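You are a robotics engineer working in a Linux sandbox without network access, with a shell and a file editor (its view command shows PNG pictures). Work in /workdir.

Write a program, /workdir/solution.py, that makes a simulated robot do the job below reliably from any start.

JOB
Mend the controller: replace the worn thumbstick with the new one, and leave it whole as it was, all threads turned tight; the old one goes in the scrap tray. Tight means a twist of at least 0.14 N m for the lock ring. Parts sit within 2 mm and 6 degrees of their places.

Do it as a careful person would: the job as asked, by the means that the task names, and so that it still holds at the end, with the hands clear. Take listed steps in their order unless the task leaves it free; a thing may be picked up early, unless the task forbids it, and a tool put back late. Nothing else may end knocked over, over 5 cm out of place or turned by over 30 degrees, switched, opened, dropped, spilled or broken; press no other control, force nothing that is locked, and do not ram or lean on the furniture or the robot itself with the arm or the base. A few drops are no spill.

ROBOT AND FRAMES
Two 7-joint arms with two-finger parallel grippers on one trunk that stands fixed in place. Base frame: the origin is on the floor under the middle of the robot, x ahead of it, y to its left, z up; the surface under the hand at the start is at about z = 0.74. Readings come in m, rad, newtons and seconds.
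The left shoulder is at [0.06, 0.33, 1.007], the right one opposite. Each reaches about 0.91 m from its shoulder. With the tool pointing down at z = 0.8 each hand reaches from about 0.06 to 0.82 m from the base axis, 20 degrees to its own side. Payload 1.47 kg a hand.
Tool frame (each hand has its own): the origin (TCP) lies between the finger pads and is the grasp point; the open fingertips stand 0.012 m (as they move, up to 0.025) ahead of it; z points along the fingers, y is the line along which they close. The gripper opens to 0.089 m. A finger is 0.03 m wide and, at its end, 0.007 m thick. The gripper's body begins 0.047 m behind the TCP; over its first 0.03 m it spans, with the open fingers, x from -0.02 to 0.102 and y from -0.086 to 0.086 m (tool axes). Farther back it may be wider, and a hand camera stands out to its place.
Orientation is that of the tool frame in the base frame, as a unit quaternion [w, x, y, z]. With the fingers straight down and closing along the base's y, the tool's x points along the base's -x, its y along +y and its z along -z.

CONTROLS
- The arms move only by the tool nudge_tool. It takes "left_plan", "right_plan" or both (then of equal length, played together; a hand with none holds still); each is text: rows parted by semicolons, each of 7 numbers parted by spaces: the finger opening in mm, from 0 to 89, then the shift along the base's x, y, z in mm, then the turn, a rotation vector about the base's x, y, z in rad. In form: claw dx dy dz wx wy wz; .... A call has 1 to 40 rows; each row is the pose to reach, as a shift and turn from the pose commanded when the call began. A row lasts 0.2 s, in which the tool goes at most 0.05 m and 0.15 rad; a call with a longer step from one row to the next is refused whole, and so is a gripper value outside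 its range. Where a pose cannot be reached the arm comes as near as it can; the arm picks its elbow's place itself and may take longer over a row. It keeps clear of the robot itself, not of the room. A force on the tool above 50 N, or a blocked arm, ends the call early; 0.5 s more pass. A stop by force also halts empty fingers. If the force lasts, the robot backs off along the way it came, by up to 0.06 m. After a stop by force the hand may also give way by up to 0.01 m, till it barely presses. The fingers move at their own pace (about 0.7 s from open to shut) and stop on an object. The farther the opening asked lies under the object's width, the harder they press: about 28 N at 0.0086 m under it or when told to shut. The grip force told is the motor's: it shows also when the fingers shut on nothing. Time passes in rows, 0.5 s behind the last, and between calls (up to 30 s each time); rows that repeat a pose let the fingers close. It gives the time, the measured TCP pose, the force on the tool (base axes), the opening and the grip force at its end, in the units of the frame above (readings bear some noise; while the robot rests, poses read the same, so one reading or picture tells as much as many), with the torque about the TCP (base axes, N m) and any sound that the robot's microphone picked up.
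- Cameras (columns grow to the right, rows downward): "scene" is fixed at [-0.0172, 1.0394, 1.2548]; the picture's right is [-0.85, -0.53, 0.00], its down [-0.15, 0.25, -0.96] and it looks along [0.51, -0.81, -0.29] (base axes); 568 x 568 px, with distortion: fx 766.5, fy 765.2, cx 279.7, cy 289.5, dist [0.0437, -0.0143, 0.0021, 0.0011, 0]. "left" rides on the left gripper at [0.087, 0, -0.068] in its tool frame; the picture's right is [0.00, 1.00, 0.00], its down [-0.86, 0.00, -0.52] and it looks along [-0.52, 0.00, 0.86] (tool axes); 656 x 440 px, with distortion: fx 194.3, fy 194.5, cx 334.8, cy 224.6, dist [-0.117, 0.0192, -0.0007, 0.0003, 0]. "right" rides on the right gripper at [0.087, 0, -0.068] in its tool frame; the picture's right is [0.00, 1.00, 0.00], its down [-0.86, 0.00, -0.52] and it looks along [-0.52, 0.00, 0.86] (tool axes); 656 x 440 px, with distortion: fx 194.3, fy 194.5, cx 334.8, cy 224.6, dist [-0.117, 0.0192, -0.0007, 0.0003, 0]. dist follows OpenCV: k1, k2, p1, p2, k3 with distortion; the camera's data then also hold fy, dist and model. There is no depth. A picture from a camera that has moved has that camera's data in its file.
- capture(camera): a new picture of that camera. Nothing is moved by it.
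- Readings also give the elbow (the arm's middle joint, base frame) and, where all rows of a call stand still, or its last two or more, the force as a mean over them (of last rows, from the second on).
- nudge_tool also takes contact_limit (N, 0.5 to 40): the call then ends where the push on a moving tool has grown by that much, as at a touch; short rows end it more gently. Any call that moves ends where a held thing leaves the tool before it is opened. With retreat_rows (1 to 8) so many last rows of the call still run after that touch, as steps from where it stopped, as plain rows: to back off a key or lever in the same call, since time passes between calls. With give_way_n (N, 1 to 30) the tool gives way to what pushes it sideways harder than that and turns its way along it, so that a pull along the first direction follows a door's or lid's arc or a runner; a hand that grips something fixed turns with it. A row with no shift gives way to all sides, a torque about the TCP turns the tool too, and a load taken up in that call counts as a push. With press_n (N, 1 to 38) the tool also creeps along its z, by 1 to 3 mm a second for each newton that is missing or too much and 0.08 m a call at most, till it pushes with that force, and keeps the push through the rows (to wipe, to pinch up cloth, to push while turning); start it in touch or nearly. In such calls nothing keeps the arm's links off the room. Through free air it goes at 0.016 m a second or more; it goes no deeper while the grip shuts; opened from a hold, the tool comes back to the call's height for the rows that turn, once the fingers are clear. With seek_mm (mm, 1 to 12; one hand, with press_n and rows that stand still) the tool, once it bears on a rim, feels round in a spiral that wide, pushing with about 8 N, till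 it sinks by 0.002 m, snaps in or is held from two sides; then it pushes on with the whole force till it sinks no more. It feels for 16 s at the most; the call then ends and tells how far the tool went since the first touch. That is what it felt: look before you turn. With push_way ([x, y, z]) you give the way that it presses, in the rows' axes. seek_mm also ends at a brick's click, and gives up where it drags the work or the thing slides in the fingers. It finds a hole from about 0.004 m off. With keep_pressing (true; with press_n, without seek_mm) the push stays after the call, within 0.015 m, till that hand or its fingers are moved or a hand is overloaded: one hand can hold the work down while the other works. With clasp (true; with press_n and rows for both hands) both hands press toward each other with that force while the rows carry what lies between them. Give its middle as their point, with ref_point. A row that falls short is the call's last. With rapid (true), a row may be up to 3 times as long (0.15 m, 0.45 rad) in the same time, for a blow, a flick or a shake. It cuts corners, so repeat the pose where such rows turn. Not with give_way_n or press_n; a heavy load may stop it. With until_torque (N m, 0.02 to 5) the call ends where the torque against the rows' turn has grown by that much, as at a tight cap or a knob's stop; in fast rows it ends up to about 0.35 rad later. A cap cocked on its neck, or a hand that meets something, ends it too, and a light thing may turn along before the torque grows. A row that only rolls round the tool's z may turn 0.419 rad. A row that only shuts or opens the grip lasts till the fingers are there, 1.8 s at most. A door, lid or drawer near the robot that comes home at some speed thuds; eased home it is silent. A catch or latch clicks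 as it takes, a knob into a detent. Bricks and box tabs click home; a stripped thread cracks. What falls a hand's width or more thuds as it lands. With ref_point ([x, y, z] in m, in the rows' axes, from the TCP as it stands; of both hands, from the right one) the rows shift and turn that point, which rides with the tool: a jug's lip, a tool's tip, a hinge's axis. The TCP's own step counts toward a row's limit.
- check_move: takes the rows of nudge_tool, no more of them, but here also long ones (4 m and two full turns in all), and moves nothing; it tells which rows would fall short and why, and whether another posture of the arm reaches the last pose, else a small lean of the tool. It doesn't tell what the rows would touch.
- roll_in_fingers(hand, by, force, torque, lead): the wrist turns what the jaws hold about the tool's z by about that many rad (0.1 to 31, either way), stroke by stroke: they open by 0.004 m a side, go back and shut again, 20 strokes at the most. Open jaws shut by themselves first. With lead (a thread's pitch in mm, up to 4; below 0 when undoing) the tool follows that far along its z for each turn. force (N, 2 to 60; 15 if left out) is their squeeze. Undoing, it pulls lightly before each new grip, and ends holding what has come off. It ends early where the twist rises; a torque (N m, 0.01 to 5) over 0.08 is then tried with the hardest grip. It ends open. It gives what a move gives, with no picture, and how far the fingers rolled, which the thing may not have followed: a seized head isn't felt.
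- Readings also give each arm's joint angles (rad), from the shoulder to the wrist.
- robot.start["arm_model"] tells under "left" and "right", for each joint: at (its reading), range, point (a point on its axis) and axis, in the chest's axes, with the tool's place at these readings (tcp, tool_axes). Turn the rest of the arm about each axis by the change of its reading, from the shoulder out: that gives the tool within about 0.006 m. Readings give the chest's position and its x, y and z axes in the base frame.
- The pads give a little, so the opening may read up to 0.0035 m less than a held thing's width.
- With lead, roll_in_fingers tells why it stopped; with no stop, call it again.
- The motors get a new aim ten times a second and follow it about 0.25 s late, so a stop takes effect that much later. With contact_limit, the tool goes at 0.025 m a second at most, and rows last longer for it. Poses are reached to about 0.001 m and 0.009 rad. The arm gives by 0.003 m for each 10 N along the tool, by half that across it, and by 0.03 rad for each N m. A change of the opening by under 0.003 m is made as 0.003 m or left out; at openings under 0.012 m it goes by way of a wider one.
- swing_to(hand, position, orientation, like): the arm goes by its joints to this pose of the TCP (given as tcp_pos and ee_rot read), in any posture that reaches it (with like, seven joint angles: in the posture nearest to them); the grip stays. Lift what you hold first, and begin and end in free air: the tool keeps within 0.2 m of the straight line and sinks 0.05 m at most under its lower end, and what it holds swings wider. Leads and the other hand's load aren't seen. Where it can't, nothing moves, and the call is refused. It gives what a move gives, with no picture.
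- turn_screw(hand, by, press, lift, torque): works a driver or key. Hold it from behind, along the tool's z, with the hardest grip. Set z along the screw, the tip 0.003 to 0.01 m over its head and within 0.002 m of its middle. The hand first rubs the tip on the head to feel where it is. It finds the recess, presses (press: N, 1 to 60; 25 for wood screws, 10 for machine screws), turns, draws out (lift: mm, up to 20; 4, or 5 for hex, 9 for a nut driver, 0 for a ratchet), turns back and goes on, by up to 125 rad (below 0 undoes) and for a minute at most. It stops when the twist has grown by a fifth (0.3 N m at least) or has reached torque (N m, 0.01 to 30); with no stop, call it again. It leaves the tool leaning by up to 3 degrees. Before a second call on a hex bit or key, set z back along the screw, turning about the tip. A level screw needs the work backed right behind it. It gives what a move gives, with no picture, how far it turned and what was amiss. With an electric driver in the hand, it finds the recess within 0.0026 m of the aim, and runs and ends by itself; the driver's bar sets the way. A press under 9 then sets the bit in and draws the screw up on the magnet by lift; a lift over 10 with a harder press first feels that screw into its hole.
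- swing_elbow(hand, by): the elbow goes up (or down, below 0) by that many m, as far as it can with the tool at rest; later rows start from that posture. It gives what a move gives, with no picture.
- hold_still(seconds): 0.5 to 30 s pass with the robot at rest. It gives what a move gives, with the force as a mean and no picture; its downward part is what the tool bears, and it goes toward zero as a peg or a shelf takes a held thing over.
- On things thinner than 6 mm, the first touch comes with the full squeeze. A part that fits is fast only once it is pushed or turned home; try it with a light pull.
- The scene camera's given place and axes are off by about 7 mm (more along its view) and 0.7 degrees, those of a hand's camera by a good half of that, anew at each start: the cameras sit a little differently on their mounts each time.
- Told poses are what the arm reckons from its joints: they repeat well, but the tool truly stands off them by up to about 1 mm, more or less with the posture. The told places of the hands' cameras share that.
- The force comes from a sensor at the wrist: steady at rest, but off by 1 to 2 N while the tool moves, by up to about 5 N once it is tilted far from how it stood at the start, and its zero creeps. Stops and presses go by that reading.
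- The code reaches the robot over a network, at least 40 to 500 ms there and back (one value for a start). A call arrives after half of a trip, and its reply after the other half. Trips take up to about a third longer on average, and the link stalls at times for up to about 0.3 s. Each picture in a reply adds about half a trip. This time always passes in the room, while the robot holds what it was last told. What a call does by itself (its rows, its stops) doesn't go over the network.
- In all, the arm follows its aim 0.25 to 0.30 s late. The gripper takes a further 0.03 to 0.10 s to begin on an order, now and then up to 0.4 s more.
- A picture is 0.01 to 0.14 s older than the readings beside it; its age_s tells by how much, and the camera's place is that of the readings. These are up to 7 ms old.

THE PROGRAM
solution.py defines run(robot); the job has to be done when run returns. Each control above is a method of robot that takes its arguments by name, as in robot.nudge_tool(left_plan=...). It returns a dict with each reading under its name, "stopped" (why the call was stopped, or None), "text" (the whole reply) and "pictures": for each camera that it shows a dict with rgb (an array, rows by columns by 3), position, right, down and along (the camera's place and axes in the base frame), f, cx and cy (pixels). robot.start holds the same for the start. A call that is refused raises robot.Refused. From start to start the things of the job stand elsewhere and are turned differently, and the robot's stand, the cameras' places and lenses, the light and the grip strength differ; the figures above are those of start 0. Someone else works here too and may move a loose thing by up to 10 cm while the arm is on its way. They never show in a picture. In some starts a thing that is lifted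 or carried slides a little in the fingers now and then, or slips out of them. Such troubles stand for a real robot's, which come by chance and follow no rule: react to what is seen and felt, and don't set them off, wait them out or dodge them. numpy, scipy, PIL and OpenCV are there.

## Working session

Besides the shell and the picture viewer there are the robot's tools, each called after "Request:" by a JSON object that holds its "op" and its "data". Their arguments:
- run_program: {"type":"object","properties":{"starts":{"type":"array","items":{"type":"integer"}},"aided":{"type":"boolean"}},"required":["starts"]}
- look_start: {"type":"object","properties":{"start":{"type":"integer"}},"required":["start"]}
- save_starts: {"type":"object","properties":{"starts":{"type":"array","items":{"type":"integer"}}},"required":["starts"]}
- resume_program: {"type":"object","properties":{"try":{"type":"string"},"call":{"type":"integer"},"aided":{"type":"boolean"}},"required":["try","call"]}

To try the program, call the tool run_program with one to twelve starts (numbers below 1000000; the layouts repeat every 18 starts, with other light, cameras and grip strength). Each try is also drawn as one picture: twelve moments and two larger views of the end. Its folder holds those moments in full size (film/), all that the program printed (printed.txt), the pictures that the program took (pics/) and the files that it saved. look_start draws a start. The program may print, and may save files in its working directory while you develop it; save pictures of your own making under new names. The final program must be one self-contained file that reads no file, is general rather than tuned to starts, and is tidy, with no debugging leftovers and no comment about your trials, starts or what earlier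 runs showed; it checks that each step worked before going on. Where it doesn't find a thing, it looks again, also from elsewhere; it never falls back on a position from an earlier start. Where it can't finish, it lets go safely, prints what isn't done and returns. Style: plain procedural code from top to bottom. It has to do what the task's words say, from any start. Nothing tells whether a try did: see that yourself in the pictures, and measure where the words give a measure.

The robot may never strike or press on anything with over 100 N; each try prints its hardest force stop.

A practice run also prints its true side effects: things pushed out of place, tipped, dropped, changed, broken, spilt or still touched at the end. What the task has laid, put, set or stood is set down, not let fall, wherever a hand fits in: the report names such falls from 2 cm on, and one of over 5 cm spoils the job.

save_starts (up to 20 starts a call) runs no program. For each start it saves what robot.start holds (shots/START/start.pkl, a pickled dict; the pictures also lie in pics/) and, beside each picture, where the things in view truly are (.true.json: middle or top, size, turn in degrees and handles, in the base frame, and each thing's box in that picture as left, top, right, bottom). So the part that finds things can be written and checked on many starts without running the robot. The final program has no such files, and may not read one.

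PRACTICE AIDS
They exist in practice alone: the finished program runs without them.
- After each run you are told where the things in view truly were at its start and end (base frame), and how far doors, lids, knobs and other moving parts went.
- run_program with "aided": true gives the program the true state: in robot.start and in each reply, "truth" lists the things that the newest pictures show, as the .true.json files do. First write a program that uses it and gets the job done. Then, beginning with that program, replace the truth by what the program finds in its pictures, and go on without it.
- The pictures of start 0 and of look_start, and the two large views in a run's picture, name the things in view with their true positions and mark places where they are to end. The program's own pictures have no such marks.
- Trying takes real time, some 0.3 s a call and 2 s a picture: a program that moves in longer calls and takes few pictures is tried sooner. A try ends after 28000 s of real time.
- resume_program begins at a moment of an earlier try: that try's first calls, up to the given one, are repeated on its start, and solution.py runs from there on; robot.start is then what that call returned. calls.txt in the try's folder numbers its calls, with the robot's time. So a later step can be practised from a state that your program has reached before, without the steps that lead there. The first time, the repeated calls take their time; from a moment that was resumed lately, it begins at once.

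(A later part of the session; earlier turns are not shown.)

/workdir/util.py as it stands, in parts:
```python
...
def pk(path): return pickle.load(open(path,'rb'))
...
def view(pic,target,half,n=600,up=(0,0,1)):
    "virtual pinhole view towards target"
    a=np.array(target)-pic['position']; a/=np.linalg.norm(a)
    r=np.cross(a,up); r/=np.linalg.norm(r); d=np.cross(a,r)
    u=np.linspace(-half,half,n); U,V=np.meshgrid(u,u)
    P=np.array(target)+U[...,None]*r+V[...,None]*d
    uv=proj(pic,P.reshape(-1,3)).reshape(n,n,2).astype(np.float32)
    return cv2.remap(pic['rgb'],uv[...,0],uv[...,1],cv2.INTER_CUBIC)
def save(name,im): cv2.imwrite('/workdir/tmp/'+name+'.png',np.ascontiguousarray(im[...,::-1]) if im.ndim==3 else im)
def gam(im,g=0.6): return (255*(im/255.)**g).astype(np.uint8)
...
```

View /workdir/tmp/a.png

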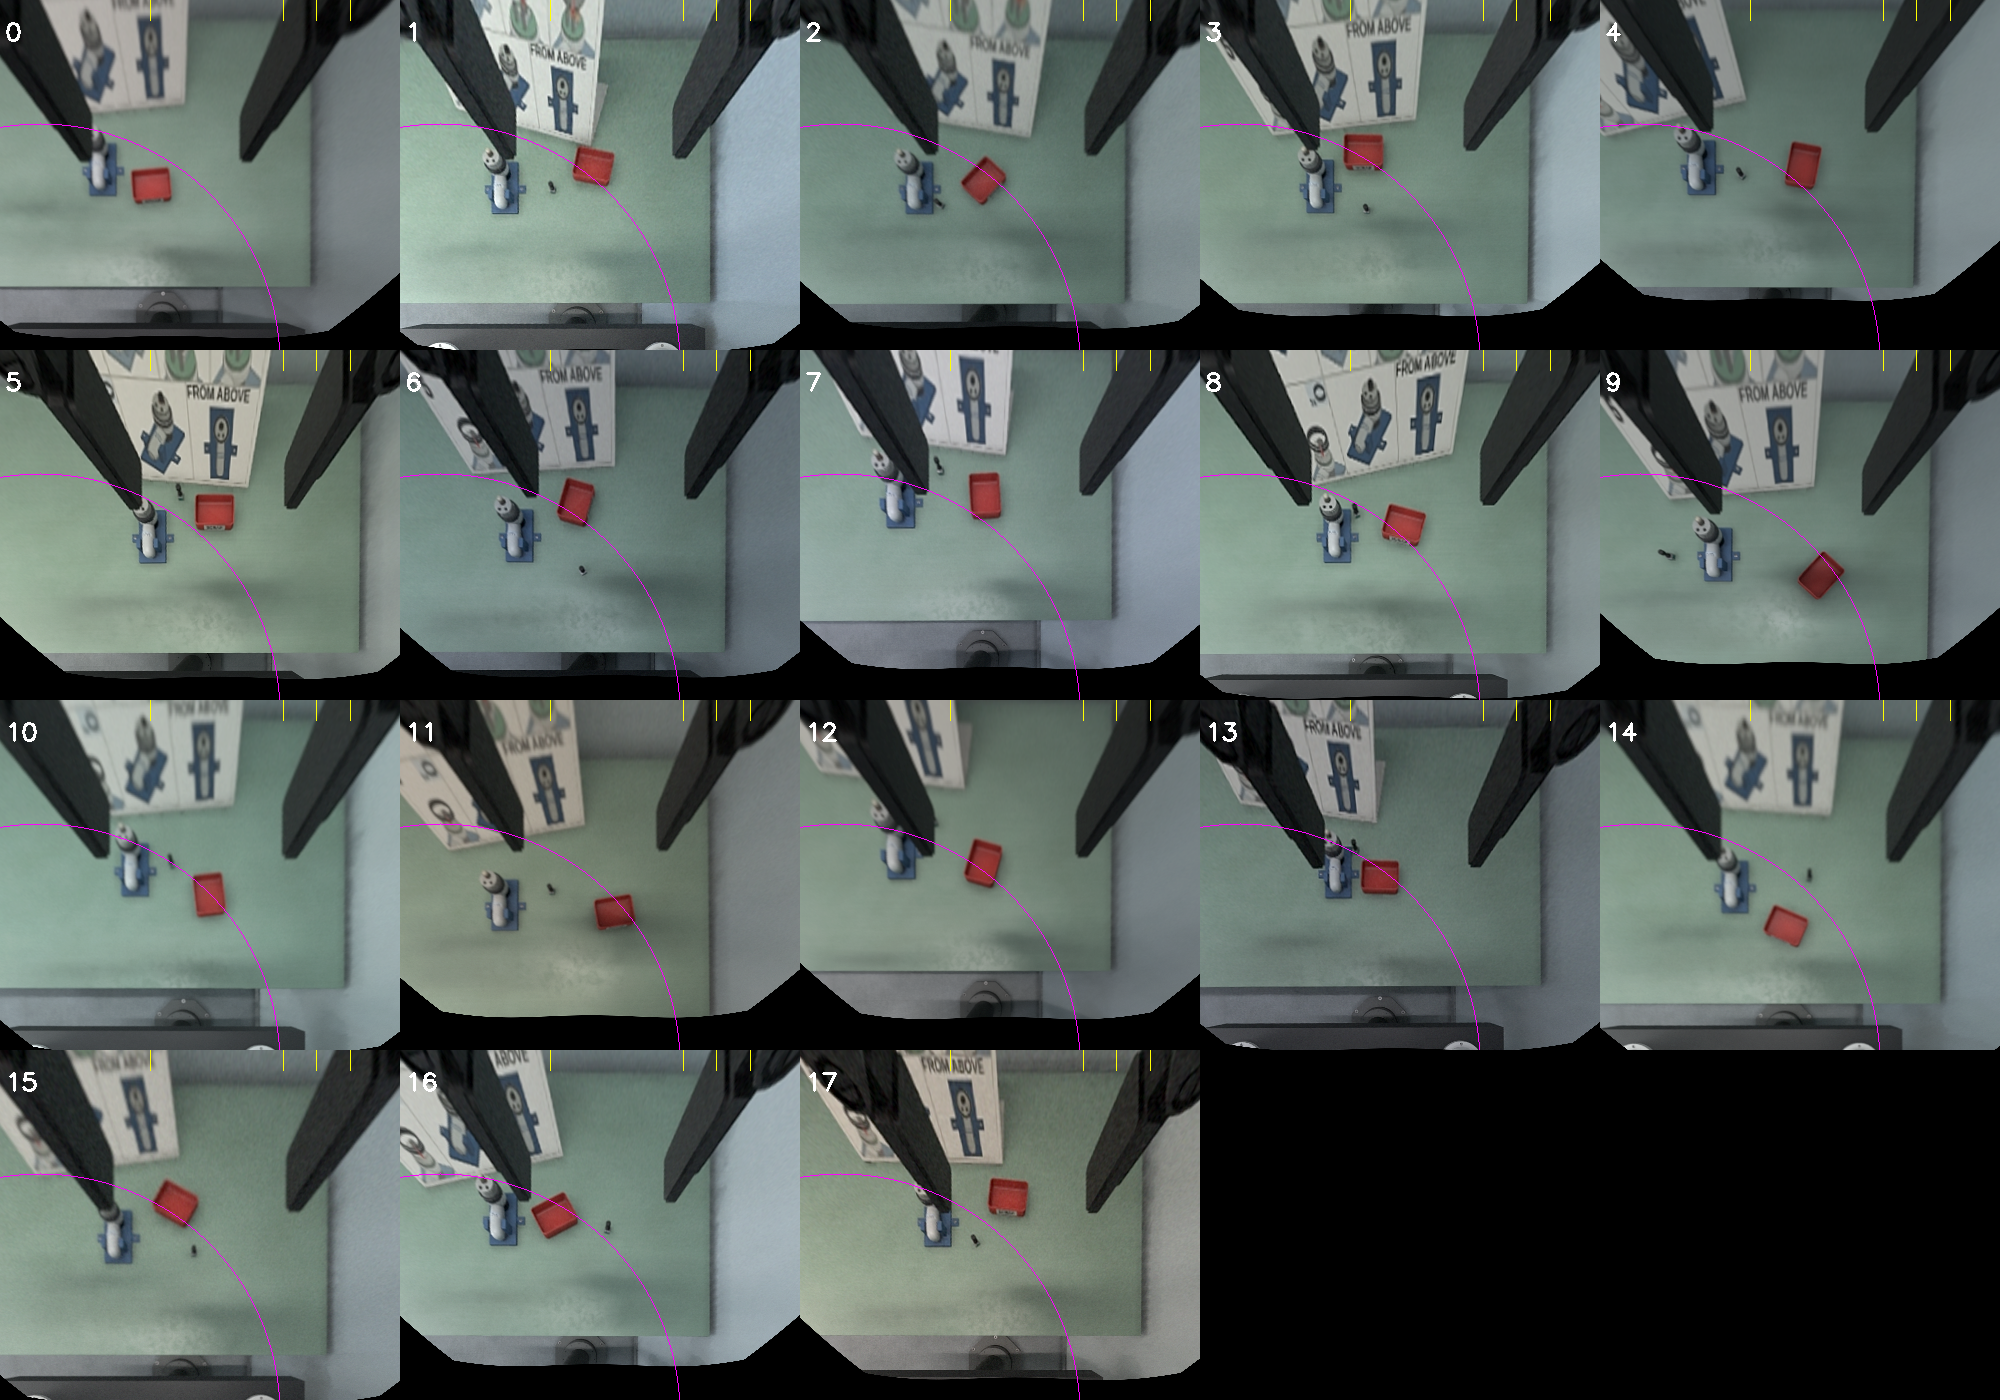

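```bash
cd /workdir; cat > lib1.py <<'E'
import numpy as np, cv2, pickle
from scipy.spatial.transform import Rotation as Rot
S = {}
SH=np.array([0.06,0.33])
def rz(a): return Rot.from_rotvec([0,0,a]).as_matrix()
def ry(a): return Rot.from_rotvec([0,a,0]).as_matrix()
def W(yaw=0.,tilt=0.): return rz(yaw)@ry(-tilt)@np.diag([1.,-1,-1])
def init(robot):
    S['robot']=robot; S['r']=robot.start; S['gap']=89; S['n']=0; S['held']=None; S['last']={}; S['rec']=[]
def pose(h='left'):
    r=S['r']; q=r[h+'_ee_rot']
    return np.array(r[h+'_tcp_pos']), Rot.from_quat([q[1],q[2],q[3],q[0]]).as_matrix()
def show(tag='',h='left'):
    r=S['r']; p,R=pose(h)
    print(tag,'#%d t=%.1f'%(S['n'],r['clock']),np.round(p*1000,1),np.round(Rot.from_matrix(R@W().T).as_rotvec(),3),'F',r[h+'_wrist_force'],'Tz',r[h+'_ft_torque'][2],'gap',r[h+'_finger_gap'],r[h+'_grasp_force'],(r['stopped'] or '')[:70],'q7',r[h+'_joint angles'][6], r.get('sound',''))
def T(name):
    return S['last'].get(name)
def watch(r):
    for t in r.get('truth',[]):
        if 'centre' not in t: continue
        o=S['last'].get(t['name']); S['last'][t['name']]=t
        if t['name']==S['held']:
            p,R=pose(); rel=R.T@(np.array(t['centre'])-p)*1000
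            if S.get('rel') is not None and np.linalg.norm(rel-S['rel'])>1.6: print('   !!SLIDE #%d t=%.1f'%(S['n'],S['r']['clock']),t['name'],np.round(S['rel'],1),'->',np.round(rel,1),t['centre'],t['yaw'],t['tilt'],'gap',S['r']['left_finger_gap']); S['rel']=rel
            if S.get('rel') is None: S['rel']=rel
        elif o and np.linalg.norm(np.array(o['centre'])-t['centre'])>0.006: print('   !!MOVED #%d t=%.1f'%(S['n'],S['r']['clock']),t['name'],o['centre'],o['yaw'],'->',t['centre'],t['yaw'],t['tilt'],'tcp',S['r']['left_tcp_pos'])
def hold(name): S['held']=name; S['rel']=None; watch(S['r'])
def call(name,**kw):
    r=getattr(S['robot'],name)(**kw); S['n']+=1
    if 'left_tcp_pos' in r: S['r']=r
    watch(r)
    ex=[l for l in r['text'].split('\n') if not l.startswith(('left','right','chest','clock','stops so','stopped: stopped in row')) and name!='capture']
    if ex: print('      ',name,[e[:200] for e in ex])
    return r
def rows(rs,h='left',**kw):
    plan='; '.join('%.1f %.2f %.2f %.2f %.4f %.4f %.4f'%tuple(x) for x in rs)
    S['gap']=rs[-1][0]
    return call('nudge_tool',**{h+'_plan':plan},**kw)
def shift(d,w=(0,0,0),gap=None,step=0.04,astep=0.14,hold=0,**kw):
    d=np.array(d,float); w=np.array(w,float)
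    g=S['gap'] if gap is None else gap
    n=int(max(1,np.ceil(np.linalg.norm(d)/step),np.ceil(np.linalg.norm(w)/astep)))
    rs=[[g,*(d*1000*k/n),*(w*k/n)] for k in range(1,n+1)]
    rs+= [rs[-1]]*hold
    return rows(rs,**kw)
def move(p=None,R=None,**kw):
    p0,R0=pose()
    d=np.zeros(3) if p is None else np.array(p)-p0
    w=np.zeros(3) if R is None else Rot.from_matrix(R@R0.T).as_rotvec()
    return shift(d,w,**kw)
def exact(p,R,**kw):
    move(p,R,**kw)
    for i in range(3):
        p0,R0=pose()
        if np.linalg.norm(p0-p)<0.0003 and Rot.from_matrix(R@R0.T).magnitude()<0.006: break
        move(p,R)
def grip(gap,n=1):
    return rows([[gap,0,0,0,0,0,0]]*n)
def snap(name,cam='left'):
    r=call('capture',camera=cam)
    pic=r['pictures'][cam]
    pickle.dump({'pic':pic,'r':{k:v for k,v in S['r'].items() if k not in('pictures','text')},'truth':r.get('truth')},open(name+'.pkl','wb'))
    return pic
def tr(*names):
    for t in S['last'].values():
        if any(n in t['name'] for n in names): print('      T',t['name'],t['centre'],t['yaw'],t['tilt'],t['foot_top_z'])
def fk(model,q):
    M=np.eye(3); t=np.zeros(3)
    for a,p,ax,x in zip(model['at'],model['point'],model['axis'],q):
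        Rj=Rot.from_rotvec(np.array(ax)*(x-a)).as_matrix(); p=np.array(p)
        t=t+M@(p-Rj@p); M=M@Rj
    return M@np.array(model['tcp'])+t, M@np.array(model['tool_axes']).T
E
cat > aided.py <<'E'
def reach_pose(p):
    d=p[:2]-SH; az=np.arctan2(d[1],d[0]); r=np.linalg.norm(d)
    tilt=float(np.clip((r-0.69)/0.22,0,0.6))
    return az,tilt
def setdown(p,z,R,gap,name):
    move([p[0],p[1],pose()[0][2]],R); move([p[0],p[1],z+0.008],R)
    snap(name+'_low')
    shift([0,0,-0.016],step=0.002,contact_limit=3); show('down '+name)
    hold(None); grip(gap); shift([0,0,0.07]); snap(name+'_put')
def run(robot):
    init(robot); watch(robot.start)
    st=robot.start
    q=[0.15,0.05,0,1.45,0,1.64,-2.6]
    p,R=fk(st['arm_model']['right'],q); p=p+st['chest position']; x=Rot.from_matrix(R).as_quat()
    call('swing_to',hand='right',position=list(p),orientation=[x[3],*x[:3]],like=q); print(np.round(p,3),S['r']['right_joint angles'],S['r']['right_elbow'])
    snap('scene0','scene')
    c=np.array(T('face plate')['centre']); c[2]=0
    Z=lambda z: np.array([0,0,z])
    move([0.48,0.1,1.0],W(-1.57)); move([0.5,0.05,1.0],W(0)); show('over'); snap('over0')
    move([0.55,-0.03,0.98],W(-0.3,0.3)); snap('over1')
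    move(c+[-0.06,0,0.93],W(0)); snap('cal0')
    for i,(a,back,z) in enumerate([(0,0.0,0.86),(1.6,0.0,0.86),(2.4,0.06,0.86),(0,0.07,0.86),(-1.6,0.07,0.86),(-1.6,0,0.85),(-2.8,0,0.85),(-1.4,0.03,0.88)]):
        move(c+Z(z)-rz(a)@[back,0,0],W(a)); snap('cal%d'%(i+1))
    move(c+Z(0.85),W(0),gap=68); exact(c+Z(0.83),W(0)); snap('ring_pre'); move(c+Z(0.8055),W(0),contact_limit=5); show('ring'); snap('ring_at')
    q7=S['r']['left_joint angles'][6]
    for i in range(3):
        r=call('roll_in_fingers',hand='left',by=-18,lead=-2.0,force=20); show('undo')
        if r['stopped']: break
    S['gap']=40; hold('lock ring'); tr('ring'); snap('ring_off')
    shift([0,0,0.035],step=0.01); shift([0,0,0],[0,0,q7-S['r']['left_joint angles'][6]],astep=0.4); snap('ring_up')
    n=np.array(T('new thumbstick')['centre'])
    spots=[c+[dx,dy,0] for dy in (0.11,0.2,0.29) for dx in (0,-0.09,-0.18)]
    spots=[s for s in spots if np.linalg.norm(s[:2]-n[:2])>0.085]
    setdown(spots[0],0.7635,W(),68,'ring')
    move(c+Z(0.86),W(),gap=56); exact(c+Z(0.84),W()); snap('plate_pre'); move(c+Z(0.8185),W(),contact_limit=5); grip(30); show('plate'); hold('face plate'); snap('plate_grip')
    shift([0,0,0.035],step=0.007); snap('plate_up')
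    setdown(spots[1],0.7695,W(),56,'plate')
    k=c+[0.007,0,0]; off=np.array([0.004,0,0])
    move(k+off+Z(0.87),W(),gap=34); exact(k+off+Z(0.85),W()); snap('collar_pre'); move(k+off+Z(0.8215),W(),contact_limit=5); grip(18); show('collar'); hold('dust collar'); snap('collar_grip')
    shift([0,0,0.03],step=0.007); snap('collar_up')
    setdown(spots[2],0.7665,W(),34,'collar')
    move(k+off+Z(0.87),W(),gap=29); exact(k+off+Z(0.85),W()); snap('worn_pre'); move(k+off+Z(0.8145),W(),contact_limit=5); grip(0); show('worn'); hold('worn thumbstick'); snap('worn_grip')
    shift([0,0,0.035],step=0.007); snap('worn_up'); snap('scene1','scene')
    t=np.array(T('scrap tray')['centre']); t[2]=0; az,tilt=reach_pose(t)
    move(t+Z(0.87),W(az,tilt)); show('tray'); snap('tray_pre')
    t=np.array(T('scrap tray')['centre']); t[2]=0; az,tilt=reach_pose(t)
    t=t-rz(az)@[0.03*np.sin(tilt),0,0]
    move(t+Z(0.85),W(az,tilt)); move(t+Z(0.785),W(az,tilt)); shift([0,0,-0.02],step=0.002,contact_limit=3); show('tray down'); hold(None); grip(28); shift(-0.08*W(az,tilt)[:,2]); snap('tray_put'); tr('worn')
    # new stick
    for i in range(6):
        n=np.array(T('new thumbstick')['centre']); n[2]=0; az,tilt=reach_pose(n)
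        R=W(az,tilt); g=n+Z(0.767)-R[:,2]*0.021
        move([*g[:2],0.87],R,gap=40); snap('new_far'); move(g+Z(0.03),R); snap('new_pre')
        if np.linalg.norm(np.array(T('new thumbstick')['centre'])[:2]-n[:2])>0.002: shift([0,0,0.06]); continue
        move(g,R,contact_limit=4); snap('new_at')
        if np.linalg.norm(np.array(T('new thumbstick')['centre'])[:2]-n[:2])>0.002: shift([0,0,0.08]); continue
        grip(0); show('cap'); hold('new thumbstick'); snap('new_cap'); break
    shift([0,0,0.09]); 
    cur=np.radians(T('new thumbstick')['yaw']); turn=(-cur+np.pi/4)%(np.pi/2)-np.pi/4
    setdown(spots[3],g[2],W(az+turn,tilt),34,'new')
    tr('new')
    def pick(name,tag,z,gap,squeeze,off=0.0,sym=None):
        for i in range(5):
            t=T(name); n=np.array(t['centre']); n[2]=0
            yaw=0 if sym is None else (np.radians(t['yaw']+90)+sym/2)%sym-sym/2
            R=W(yaw); g=n+R[:,0]*off+Z(z)
            move([*(g-R[:,0]*0.05)[:2],0.85],R,gap=gap); snap(tag+'_see'); exact(g+Z(0.035),R); snap(tag+'_hov')
            if np.linalg.norm(np.array(T(name)['centre'])[:2]-n[:2])>0.002: shift([0,0,0.06]); continue
            move(g,R,contact_limit=4); snap(tag+'_at2')
            if np.linalg.norm(np.array(T(name)['centre'])[:2]-n[:2])>0.002: shift([0,0,0.08]); continue
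            grip(squeeze); show('pick '+tag); hold(name); snap(tag+'_grip2'); return
    def put(tag,p,zhov,z,gap):
        move([*pose()[0][:2],zhov+0.004]); move(p+Z(zhov+0.004),W()); exact(p+Z(zhov),W()); snap(tag+'_over')
        move(p+Z(z-0.003),step=0.002,contact_limit=5); show('in '+tag); snap(tag+'_in'); hold(None)
        if gap: grip(gap); shift([0,0,0.04]); snap(tag+'_done')
    pick('new thumbstick','new',0.7705,30,0,0.004,np.pi/2); put('new',k+off,0.845,0.8145,28); tr('new')
    pick('dust collar','collar',0.7665,34,18,0.004); put('collar',k+off,0.848,0.8215,34); tr('collar')
    pick('face plate','plate',0.7695,58,30,0,2*np.pi); put('plate',c,0.851,0.8185,56); tr('plate')
    pick('lock ring','ring',0.7635,70,40); put('ring',c,0.845,0.807,None); tr('ring')
    for i in range(3):
        r=call('roll_in_fingers',hand='left',by=18,lead=2.0,force=20,torque=0.2); show('tight'); tr('ring')
        if r['stopped']: break
    S['gap']=68; shift([0,0,0.08]); snap('end'); tr('')
E
cat lib1.py aided.py > solution.py
```

```text
(no output)
```

Request:
{"op": "run_program", "data": {"starts": [1], "aided": true}}

```text
start 1: the program ran to its end; ended at 406 s after 209 calls; force stops 0; side effects: none; picture: runs/007_start1/film.png
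truly, at the start (base frame, m): new thumbstick middle [0.581, -0.005, 0.756], turned 81.0 degrees; face plate middle [0.625, 0.14, 0.798], turned -90.0 degrees; lock ring middle [0.625, 0.14, 0.788], turned -90.0 degrees; worn thumbstick middle [0.632, 0.14, 0.8], turned -90.0 degrees; scrap tray top [0.642, -0.126, 0.744], turned 78.0 degrees
truly, at the end (base frame, m): new thumbstick middle [0.632, 0.14, 0.801], turned 90.0 degrees; face plate middle [0.625, 0.139, 0.798], turned -92.0 degrees; lock ring middle [0.625, 0.14, 0.792], turned 70.0 degrees; worn thumbstick middle [0.64, -0.125, 0.76], turned -128.0 degrees; scrap tray top [0.642, -0.126, 0.744], turned 78.0 degrees; leaflet middle [0.863, 0.057, 0.873], turned -106.0 degrees; scrap tray middle [0.642, -0.126, 0.753], turned 78.0 degrees
the force on the tool changed by as much q7 -0.45 
      T new thumbstick [0.625, 0.34, 0.756] 90.0 0 [0.74, 0.773]
pick new #127 t=258.9 [629.6 339.8 770.5] [ 0.    -0.004  0.008] F [0.4, -0.1, 0.0] Tz 0.01 gap 0.0167 27.5  q7 -0.058 
in new #136 t=275.1 [636.3 140.1 814.2] [0.002 0.004 0.   ] F [-0.2, 0.9, 4.2] Tz 0.01 gap 0.0167 27.8  q7 0.311 
      T new thumbstick [0.632, 0.14, 0.801] 90.0 0 [0.784, 0.817]
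pick collar #150 t=294.5 [446.  248.9 766.4] [0.    0.    0.006] F [0.4, -0.4, 0.0] Tz 0.0 gap 0.0217 16.7  q7 0.199 
in collar #159 t=309.1 [636.5 139.9 821.2] [-0.006 -0.004 -0.004] F [-0.3, 0.1, 3.3] Tz 0.01 gap 0.0217 16.1  q7 0.309 
      T dust collar [0.632, 0.14, 0.799] -91.0 0 [0.795, 0.803]
pick plate #173 t=328.1 [536.1 249.8 769.2] [ 0.     0.004 -0.006] F [0.2, -0.1, 0.1] Tz 0.02 gap 0.0422 27.6  q7 0.143 
in plate #182 t=342.7 [625.4 140.6 818.2] [-0.006  0.006 -0.004] F [-0.6, 0.0, 3.4] Tz 0.04 gap 0.0422 27.9  q7 0.302 
      T face plate [0.625, 0.14, 0.798] -90.0 0 [0.789, 0.806]
pick ring #196 t=361.8 [625.6 249.9 762.8] [ 0.002 -0.002  0.002] F [0.4, -0.3, 0.1] Tz 0.01 gap 0.0543 27.8  q7 0.113 
       nudge_tool ["stopped in row 16 (left hand): the force on the tool changed by as much as was asked; the commanded pose now lies on the row's line, as far along as the tool got"]
in ring #205 t=378.2 [626.  139.9 819.2] [-0.002  0.    -0.004] F [0.5, -0.2, -0.3] Tz 0.02 gap 0.0543 27.9 stopped in row 16 (left hand): the force on the tool changed by as muc q7 0.309 
      T lock ring [0.626, 0.14, 0.802] -91.0 2 [0.796, 0.809]
   !!MOVED #207 t=404.0 lock ring [0.626, 0.14, 0.802] -91.0 -> [0.625, 0.14, 0.792] 70.0 0 tcp [0.6257, 0.1391, 0.8216]
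       roll_in_fingers ['fingers rolled: 3.665', 'strokes: 4', 'stopped: the twist at the wrist rose to the torque asked for']
tight #207 t=404.0 [625.7 139.1 821.6] [ 0.    -0.006 -0.692] F [0.3, -0.4, -0.3] Tz 0.02 gap 0.068 0.0 the twist at the wrist rose to the torque asked for q7 -0.309 
      T lock ring [0.625, 0.14, 0.792] 70.0 0 [0.786, 0.798]
      T new thumbstick [0.632, 0.14, 0.801] 90.0 0 [0.784, 0.817]
      T face plate [0.625, 0.139, 0.798] -92.0 0 [0.789, 0.806]
      T lock ring [0.625, 0.14, 0.792] 70.0 0 [0.786, 0.798]
      T worn thumbstick [0.64, -0.125, 0.76] -128.0 0 [0.744, 0.777]
      T scrap tray [0.642, -0.126, 0.753] 78.0 0 [0.74, 0.766]
      T leaflet [0.863, 0.057, 0.873] -106.0 0 [0.74, 1.005]
      T dust collar [0.632, 0.14, 0.799] -91.0 0 [0.795, 0.803]
```

```bash
cd /workdir; head -32 runs/007_start1/printed.txt | cut -c1-220; python3 -c "
from util import *
D='runs/007_start1/'
C=[0.625,0.14,0.797]
V=lambda n,c,h,up=(0,0,1): view(pk(D+n+'.pkl')['pic'],c,h,n=400,up=up)
C2=[0.625,0.14,0.812]
ims=[V('new_over',C2,0.04),V('new_in',C,0.04),V('collar_over',C2,0.04),V('collar_in',C,0.04),V('plate_over',C2,0.04),V('plate_in',C,0.04),V('ring_over',C2,0.045),V('ring_in',C,0.04),V('end',C,0.04),V('ring_pre',C,0.04),V('new_grip2',[0.625,0.34,0.756],0.03),V('new_hov',[0.625,0.34,0.756],0.03)]
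save('b',gam(np.vstack([np.hstack(ims[i:i+4]) for i in (0,4,8)]),0.8))
ims=[pk(D+n+'.pkl')['pic']['rgb'] for n in ('over0','over1','cal0','cal1','cal3','cal4')]
save('a',np.vstack([np.hstack(ims[i:i+2]) for i in (0,2,4)]))
"
```

```text
[ 0.534 -0.258  1.152] [0.225, 0.052, -0.079, 1.447, 0.003, 1.644, -2.602] [0.127, -0.3188, 1.2971]
over #4 t=9.7 [499.5  50.3 999.2] [ 0.002  0.    -0.006] F [0.0, 0.2, 0.2] Tz 0.0 gap 0.0889 0.2  q7 0.532 
ring #32 t=55.8 [624.8 140.4 805.7] [0.    0.004 0.002] F [0.4, -0.1, -0.1] Tz 0.01 gap 0.068 0.0  q7 0.143 
   !!MOVED #34 t=119.4 lock ring [0.625, 0.14, 0.788] -90.0 -> [0.625, 0.14, 0.798] 79.0 0 tcp [0.6244, 0.1407, 0.8163]
       roll_in_fingers ['fingers rolled: -15.533', 'strokes: 6', 'stopped: it has come off its thread and is still held']
undo #34 t=119.4 [624.4 140.7 816.3] [-0.006  0.006  2.963] F [0.2, 0.1, -0.4] Tz 0.0 gap 0.0543 27.7 it has come off its thread and is still held q7 2.991 
      T lock ring [0.625, 0.14, 0.798] 79.0 0 [0.792, 0.804]
   !!SLIDE #39 t=128.1 lock ring [-0.6 -0.5 18.3] -> [ 0.4  0.9 17.7] [0.626, 0.249, 0.833] -91.0 1 gap 0.0543
       nudge_tool ["stopped in row 7 (left hand): the force on the tool changed by as much as was asked; the commanded pose now lies on the row's line, as far along as the tool got"]
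down ring #42 t=133.4 [625.6 250.3 763.9] [ 0.     0.    -0.004] F [0.2, 0.5, -0.2] Tz 0.01 gap 0.0543 27.7 stopped in row 7 (left hand): the force on the tool changed by as much q7 0.052 
plate #53 t=148.2 [625.  140.  818.7] [ 0.004 -0.006  0.   ] F [0.2, 0.1, -0.1] Tz 0.02 gap 0.0422 27.9  q7 0.281 
       nudge_tool ["stopped in row 6 (left hand): the force on the tool changed by as much as was asked; the commanded pose now lies on the row's line, as far along as the tool got"]
down plate #60 t=159.6 [535.7 249.9 769.9] [-0.004  0.004  0.   ] F [0.1, 0.1, 0.4] Tz 0.02 gap 0.0422 27.5 stopped in row 6 (left hand): the force on the tool changed by as much q7 0.096 
collar #71 t=176.1 [635.9 140.4 821.4] [0. 0. 0.] F [0.0, 0.1, 0.0] Tz 0.02 gap 0.0217 18.6  q7 0.279 
       nudge_tool ["stopped in row 6 (left hand): the force on the tool changed by as much as was asked; the commanded pose now lies on the row's line, as far along as the tool got"]
down collar #78 t=186.2 [445.6 249.5 766.6] [ 0.002  0.002 -0.002] F [0.0, 0.0, 0.0] Tz -0.01 gap 0.0217 18.7 stopped in row 6 (left hand): the force on the tool changed by as much q7 0.176 
worn #89 t=202.0 [636.1 140.2 814.6] [ 0.002  0.006 -0.004] F [0.5, 0.5, 0.0] Tz 0.01 gap 0.0171 27.7  q7 0.288 
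tray #94 t=208.8 [ 642.5 -125.9  869. ] [-0.078 -0.216 -0.659] F [0.0, 0.0, -0.7] Tz 0.0 gap 0.0167 27.6  q7 0.047 
       nudge_tool ["stopped in row 7 (left hand): the force on the tool changed by as much as was asked; the commanded pose now lies on the row's line, as far along as the tool got"]
tray down #98 t=216.4 [ 637.1 -121.3  776.2] [-0.071 -0.214 -0.667] F [0.5, -0.4, 0.1] Tz 0.0 gap 0.0167 27.9 stopped in row 7 (left hand): the force on the tool changed by as much q7 0.051 
      T worn thumbstick [0.64, -0.125, 0.76] -128.0 0 [0.744, 0.777]
cap #108 t=230.3 [581.   -5.8 787.8] [-0.002  0.    -0.571] F [0.3, -0.1, -0.2] Tz 0.02 gap 0.0141 28.4  q7 0.047 
       nudge_tool ["stopped in row 7 (left hand): the force on the tool changed by as much as was asked; the commanded pose now lies on the row's line, as far along as the tool got"]
down new #114 t=240.5 [625.9 339.7 787.9] [ 0.002  0.002 -0.415] F [0.4, -0.1, 0.3] Tz 0.01 gap 0.0141 28.1 stopped in row 7 (left hand): the force on the tool changed by as much q7 -0.45 
      T new thumbstick [0.625, 0.34, 0.756] 90.0 0 [0.74, 0.773]
pick new #127 t=258.9 [629.6 339.8 770.5] [ 0.    -0.004  0.008] F [0.4, -0.1, 0.0] Tz 0.01 gap 0.0167 27.5  q7 -0.058 
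in new #136 t=275.1 [636.3 140.1 814.2] [0.002 0.004 0.   ] F [-0.2, 0.9, 4.2] Tz 0.01 gap 0.0167 27.8  q7 0.311 
      T new thumbstick [0.632, 0.14, 0.801] 90.0 0 [0.784, 0.817]
pick collar #150 t=294.5 [446.  248.9 766.4] [0.    0.    0.006] F [0.4, -0.4, 0.0] Tz 0.0 gap 0.0217 16.7  q7 0.199 
in collar #159 t=309.1 [636.5 139.9 821.2] [-0.006 -0.004 -0.004] F [-0.3, 0.1, 3.3] Tz 0.01 gap 0.0217 16.1  q7 0.309 
      T dust collar [0.632, 0.14, 0.799] -91.0 0 [0.795, 0.803]
pick plate #173 t=328.1 [536.1 249.8 769.2] [ 0.     0.004 -0.006] F [0.2, -0.1, 0.1] Tz 0.02 gap 0.0422 27.6  q7 0.143 
```

View /workdir/tmp/b.png

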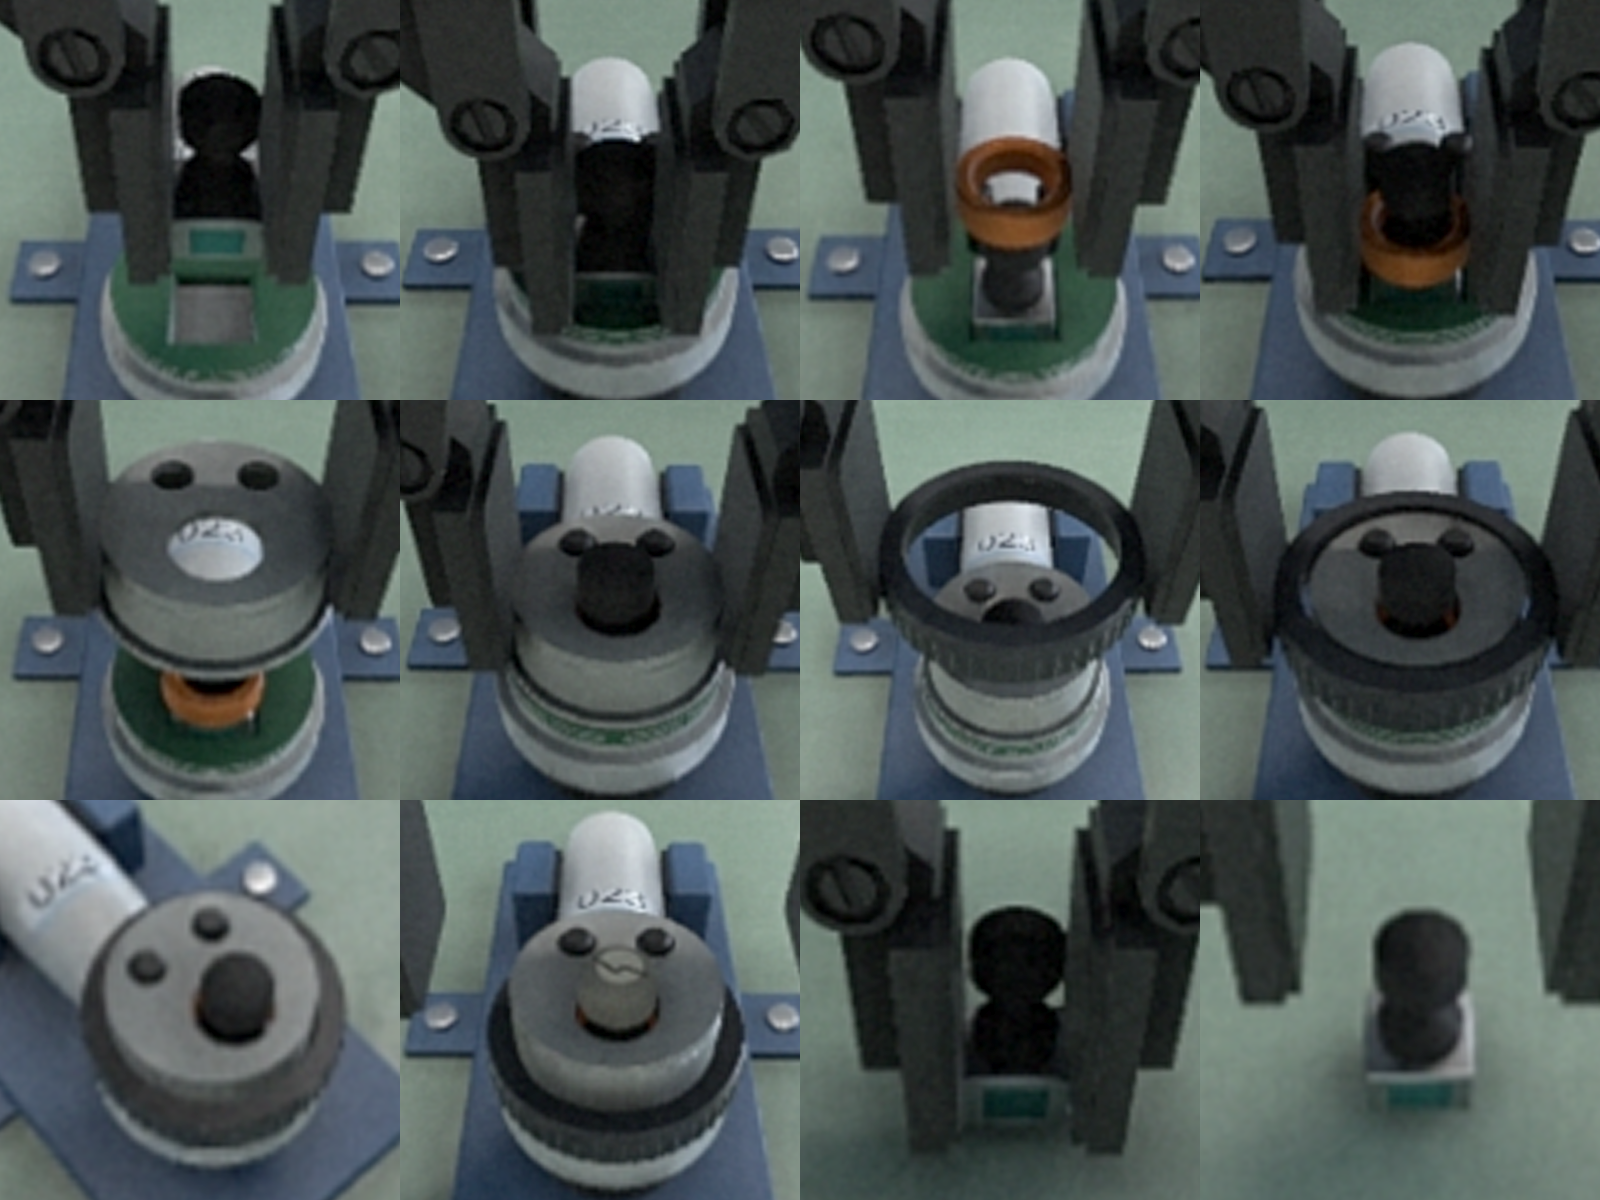

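View /workdir/tmp/a.png

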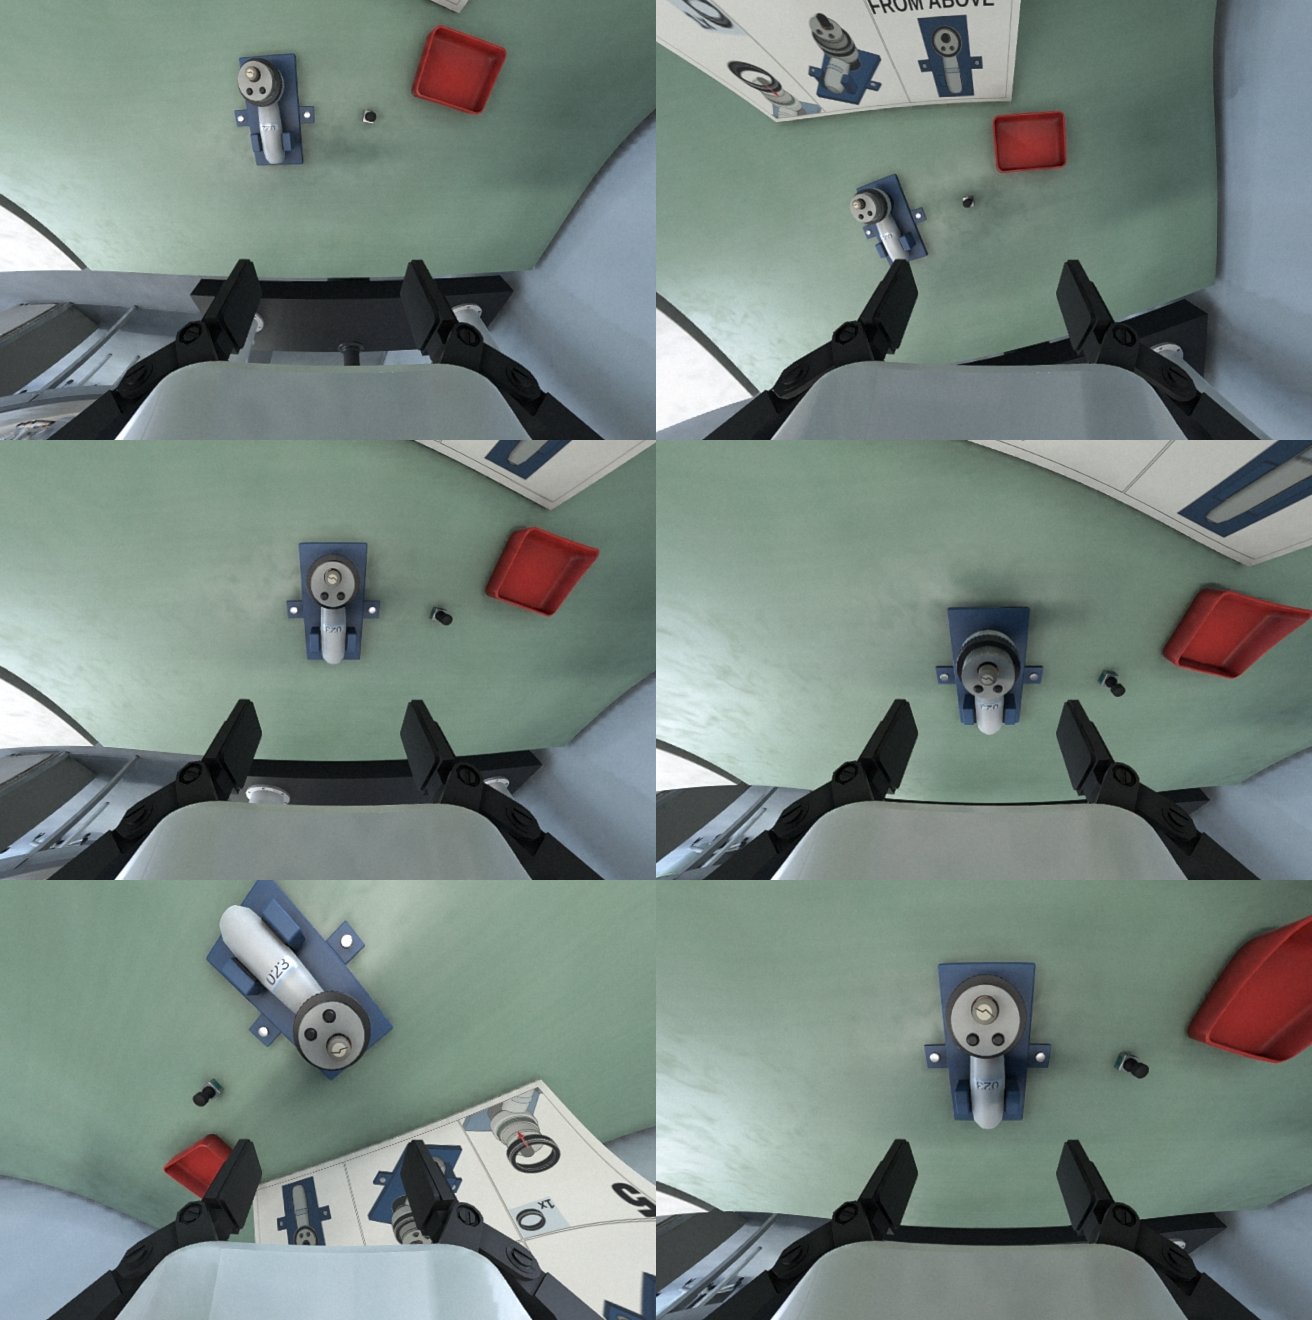

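```bash
cd /workdir; cat lib1.py > solution.py; cat >> solution.py <<'E'
def run(robot):
    init(robot); watch(robot.start); S['gap']=40
    c=np.array([0.625,0.14,0]); Z=lambda z: np.array([0,0,z])
    grip(68); snap('a'); tr('ring')
    exact(c+Z(0.8095),W()); show('at'); tr('ring','plate')
    for i in range(8):
        r=call('roll_in_fingers',hand='left',by=3.14,lead=2.0,force=15,torque=0.2); show('tight'); tr('ring','plate')
        if r['stopped']: break
    print(r['text'])
    snap('b')
    S['gap']=68
    exact(c+Z(0.8055),W()); grip(40); show('grip')
    for i in range(6):
        shift([0,0,0],[0,0,-0.004]); show('turn'); print(S['r']['left_ft_torque']); tr('ring')
    grip(68)
    shift([0,0,0.08]); snap('end'); tr('')
E
```

```text
(no output)
```

Request:
{"op": "resume_program", "data": {"try": "007_start1", "call": 205, "aided": true}}

```text
start 1: the program ran to its end; ended at 494 s after 25 calls; force stops 0; side effects: none; picture: runs/008_start1/film.png
truly, at the start (base frame, m): new thumbstick middle [0.581, -0.005, 0.756], turned 81.0 degrees; face plate middle [0.625, 0.14, 0.798], turned -90.0 degrees; lock ring middle [0.625, 0.14, 0.788], turned -90.0 degrees; worn thumbstick middle [0.632, 0.14, 0.8], turned -90.0 degrees; scrap tray top [0.642, -0.126, 0.744], turned 78.0 degrees
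truly, at the end (base frame, m): new thumbstick middle [0.632, 0.14, 0.801], turned 90.0 degrees; face plate middle [0.625, 0.14, 0.798], turned -90.0 degrees; lock ring middle [0.625, 0.14, 0.788], turned -90.0 degrees; worn thumbstick middle [0.64, -0.125, 0.76], turned -128.0 degrees; scrap tray top [0.642, -0.126, 0.744], turned 78.0 degrees; leaflet middle [0.863, 0.057, 0.873], turned -106.0 degrees; scrap tray middle [0.642, -0.126, 0.753], turned 78.0 degrees
rce: [0.25, -0.14, -0.02]
left_ft_torque: [0.03, 0.04, 0.0]
left_finger_gap: 0.0684
left_grasp_force: 0.1
left_joint angles: [-0.155, 0.695, 0.586, 1.656, -0.452, 0.932, -2.454]
left_elbow: [0.283, 0.335, 1.204]
right_tcp_pos: [0.534, -0.258, 1.152]
right_ee_rot: [0.0, 0.194, 0.981, -0.001]
right_wrist_force: [-0.1, 0.3, 0.0]
right_mean force: [-0.05, 0.25, -0.03]
right_ft_torque: [-0.03, -0.02, 0.01]
right_finger_gap: 0.0889
right_grasp_force: 0.1
right_joint angles: [0.223, 0.052, -0.075, 1.445, 0.003, 1.644, -2.602]
right_elbow: [0.1271, -0.3191, 1.2968]
chest position: [-0.0001, -0.0001, 1.007]
chest axes: [[1.0, 0.0, 0.0], [0.0, 1.0, 0.0], [0.0, 0.0, 1.0]]
fingers rolled: 2.478
strokes: 4
stopped: the twist at the wrist rose to the torque asked for
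grip #16 t=482.3 [625.  140.4 805.6] [ 0.002  0.    -0.002] F [1.5, 2.0, -0.3] Tz -0.01 gap 0.0543 27.8  q7 0.33 
turn #17 t=483.6 [625.  140.4 805.6] [ 0.002 -0.002 -0.002] F [1.5, 1.9, -0.2] Tz -0.02 gap 0.0543 27.8  q7 0.33 
[0.09, 0.04, -0.02]
      T lock ring [0.625, 0.14, 0.788] -89.0 0 [0.782, 0.794]
turn #18 t=484.8 [625.  140.4 805.6] [ 0.002 -0.002 -0.004] F [1.6, 1.9, -0.2] Tz 0.16 gap 0.0543 28.3  q7 0.328 
[0.03, 0.06, 0.16]
      T lock ring [0.625, 0.14, 0.788] -89.0 0 [0.782, 0.794]
turn #19 t=486.2 [624.9 140.5 805.7] [-0.004 -0.002 -0.006] F [1.2, 2.2, 0.0] Tz 0.12 gap 0.0543 27.5  q7 0.323 
[-0.12, 0.04, 0.12]
      T lock ring [0.625, 0.14, 0.788] -89.0 0 [0.782, 0.794]
turn #20 t=487.4 [624.9 140.5 805.7] [-0.006 -0.002 -0.006] F [1.4, 2.3, -0.1] Tz 0.19 gap 0.0543 28.2  q7 0.319 
[-0.08, 0.03, 0.19]
      T lock ring [0.625, 0.14, 0.788] -89.0 0 [0.782, 0.794]
turn #21 t=488.8 [624.9 140.6 805.7] [-0.006  0.    -0.018] F [1.2, 2.3, -0.1] Tz 0.23 gap 0.0543 27.9  q7 0.309 
[-0.21, 0.02, 0.23]
      T lock ring [0.625, 0.14, 0.788] -90.0 0 [0.782, 0.794]
turn #22 t=490.0 [624.9 140.6 805.7] [-0.008  0.    -0.02 ] F [1.2, 2.6, -0.1] Tz 0.14 gap 0.0543 28.1  q7 0.305 
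[-0.31, 0.01, 0.14]
      T lock ring [0.625, 0.14, 0.788] -90.0 0 [0.782, 0.794]
      T new thumbstick [0.632, 0.14, 0.801] 90.0 0 [0.784, 0.817]
      T face plate [0.625, 0.14, 0.798] -90.0 0 [0.789, 0.806]
      T lock ring [0.625, 0.14, 0.788] -90.0 0 [0.782, 0.794]
      T worn thumbstick [0.64, -0.125, 0.76] -128.0 0 [0.744, 0.777]
      T leaflet [0.863, 0.057, 0.873] -106.0 0 [0.74, 1.005]
      T scrap tray [0.642, -0.126, 0.753] 78.0 0 [0.74, 0.766]
      T dust collar [0.632, 0.14, 0.799] -91.0 0 [0.795, 0.803]
```

```bash
cd /workdir; head -30 runs/008_start1/printed.txt | cut -c1-220
```

```text
   !!MOVED #1 t=379.6 lock ring [0.626, 0.14, 0.802] -91.0 -> [0.625, 0.14, 0.792] -91.0 0 tcp [0.6261, 0.14, 0.8197]
      T lock ring [0.625, 0.14, 0.792] -91.0 0 [0.786, 0.798]
at #6 t=385.6 [625.  139.6 809.4] [-0.004  0.     0.004] F [0.2, -0.4, -0.1] Tz 0.01 gap 0.0676 0.0  q7 0.319 
      T face plate [0.625, 0.14, 0.798] -90.0 0 [0.789, 0.806]
      T lock ring [0.625, 0.14, 0.792] -91.0 0 [0.786, 0.798]
       roll_in_fingers ['fingers rolled: 3.142', 'strokes: 2']
tight #7 t=394.5 [624.4 140.5 809.1] [ 3.00e-03  3.00e-03 -3.14e+00] F [0.4, -0.4, 0.1] Tz 0.01 gap 0.0684 0.1  q7 -2.536 
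      T face plate [0.625, 0.14, 0.798] -90.0 0 [0.789, 0.806]
      T lock ring [0.625, 0.14, 0.791] 89.0 0 [0.785, 0.797]
       roll_in_fingers ['fingers rolled: 3.142', 'strokes: 3']
tight #8 t=418.0 [625.7 140.5 808.8] [3.00e-03 0.00e+00 3.14e+00] F [0.4, -0.4, -0.2] Tz 0.01 gap 0.0684 0.1  q7 -2.539 
      T face plate [0.625, 0.14, 0.798] -90.0 0 [0.789, 0.806]
      T lock ring [0.625, 0.14, 0.79] -92.0 0 [0.784, 0.796]
       roll_in_fingers ['fingers rolled: 3.142', 'strokes: 3']
tight #9 t=441.1 [625.3 140.6 808.6] [3.00e-03 3.00e-03 3.14e+00] F [0.1, -0.2, 0.0] Tz 0.01 gap 0.0684 0.1  q7 -2.538 
      T face plate [0.625, 0.14, 0.798] -90.0 0 [0.789, 0.806]
      T lock ring [0.625, 0.14, 0.789] 88.0 0 [0.783, 0.795]
       roll_in_fingers ['fingers rolled: 2.478', 'strokes: 4', 'stopped: the twist at the wrist rose to the torque asked for']
tight #10 t=471.1 [625.  140.7 808.5] [-3.000e-03 -6.000e-03 -3.052e+00] F [0.3, -0.2, -0.1] Tz 0.0 gap 0.0684 0.1 the twist at the wrist rose to the torque asked for q7 -2.454 
      T face plate [0.625, 0.14, 0.798] -90.0 0 [0.789, 0.806]
      T lock ring [0.625, 0.14, 0.788] -89.0 0 [0.782, 0.794]
clock: 471.1
left_tcp_pos: [0.625, 0.1407, 0.8085]
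left_ee_rot: [-0.001, -0.045, 0.999, -0.002]
left_wrist_force: [0.3, -0.2, -0.1]
left_mean force: [0.25, -0.14, -0.02]
left_ft_torque: [0.03, 0.04, 0.0]
left_finger_gap: 0.0684
left_grasp_force: 0.1
left_joint angles: [-0.155, 0.695, 0.586, 1.656, -0.452, 0.932, -2.454]
```

```bash
cd /workdir; cat lib1.py > solution.py; cat >> solution.py <<'E'
def run(robot):
    init(robot); watch(robot.start); S['gap']=40
    def pr(tag):
        r=S['r']; t=T('lock ring'); print(tag,r['left_joint angles'][6],r['left_ft_torque'],t['yaw'],t['centre'],r['stopped'])
    for i in range(6):
        shift([0,0,0],[0,0,0.012]); pr('undo')
    for i in range(3):
        shift([0,0,0],[0,0,0.05]); pr('undo')
    shift([0,0,0],[0,0,-0.4],astep=0.01,until_torque=0.2); pr('until')
    for i in range(22):
        shift([0,0,0],[0,0,-0.015]); pr('tight')
E
```

```text
(no output)
```

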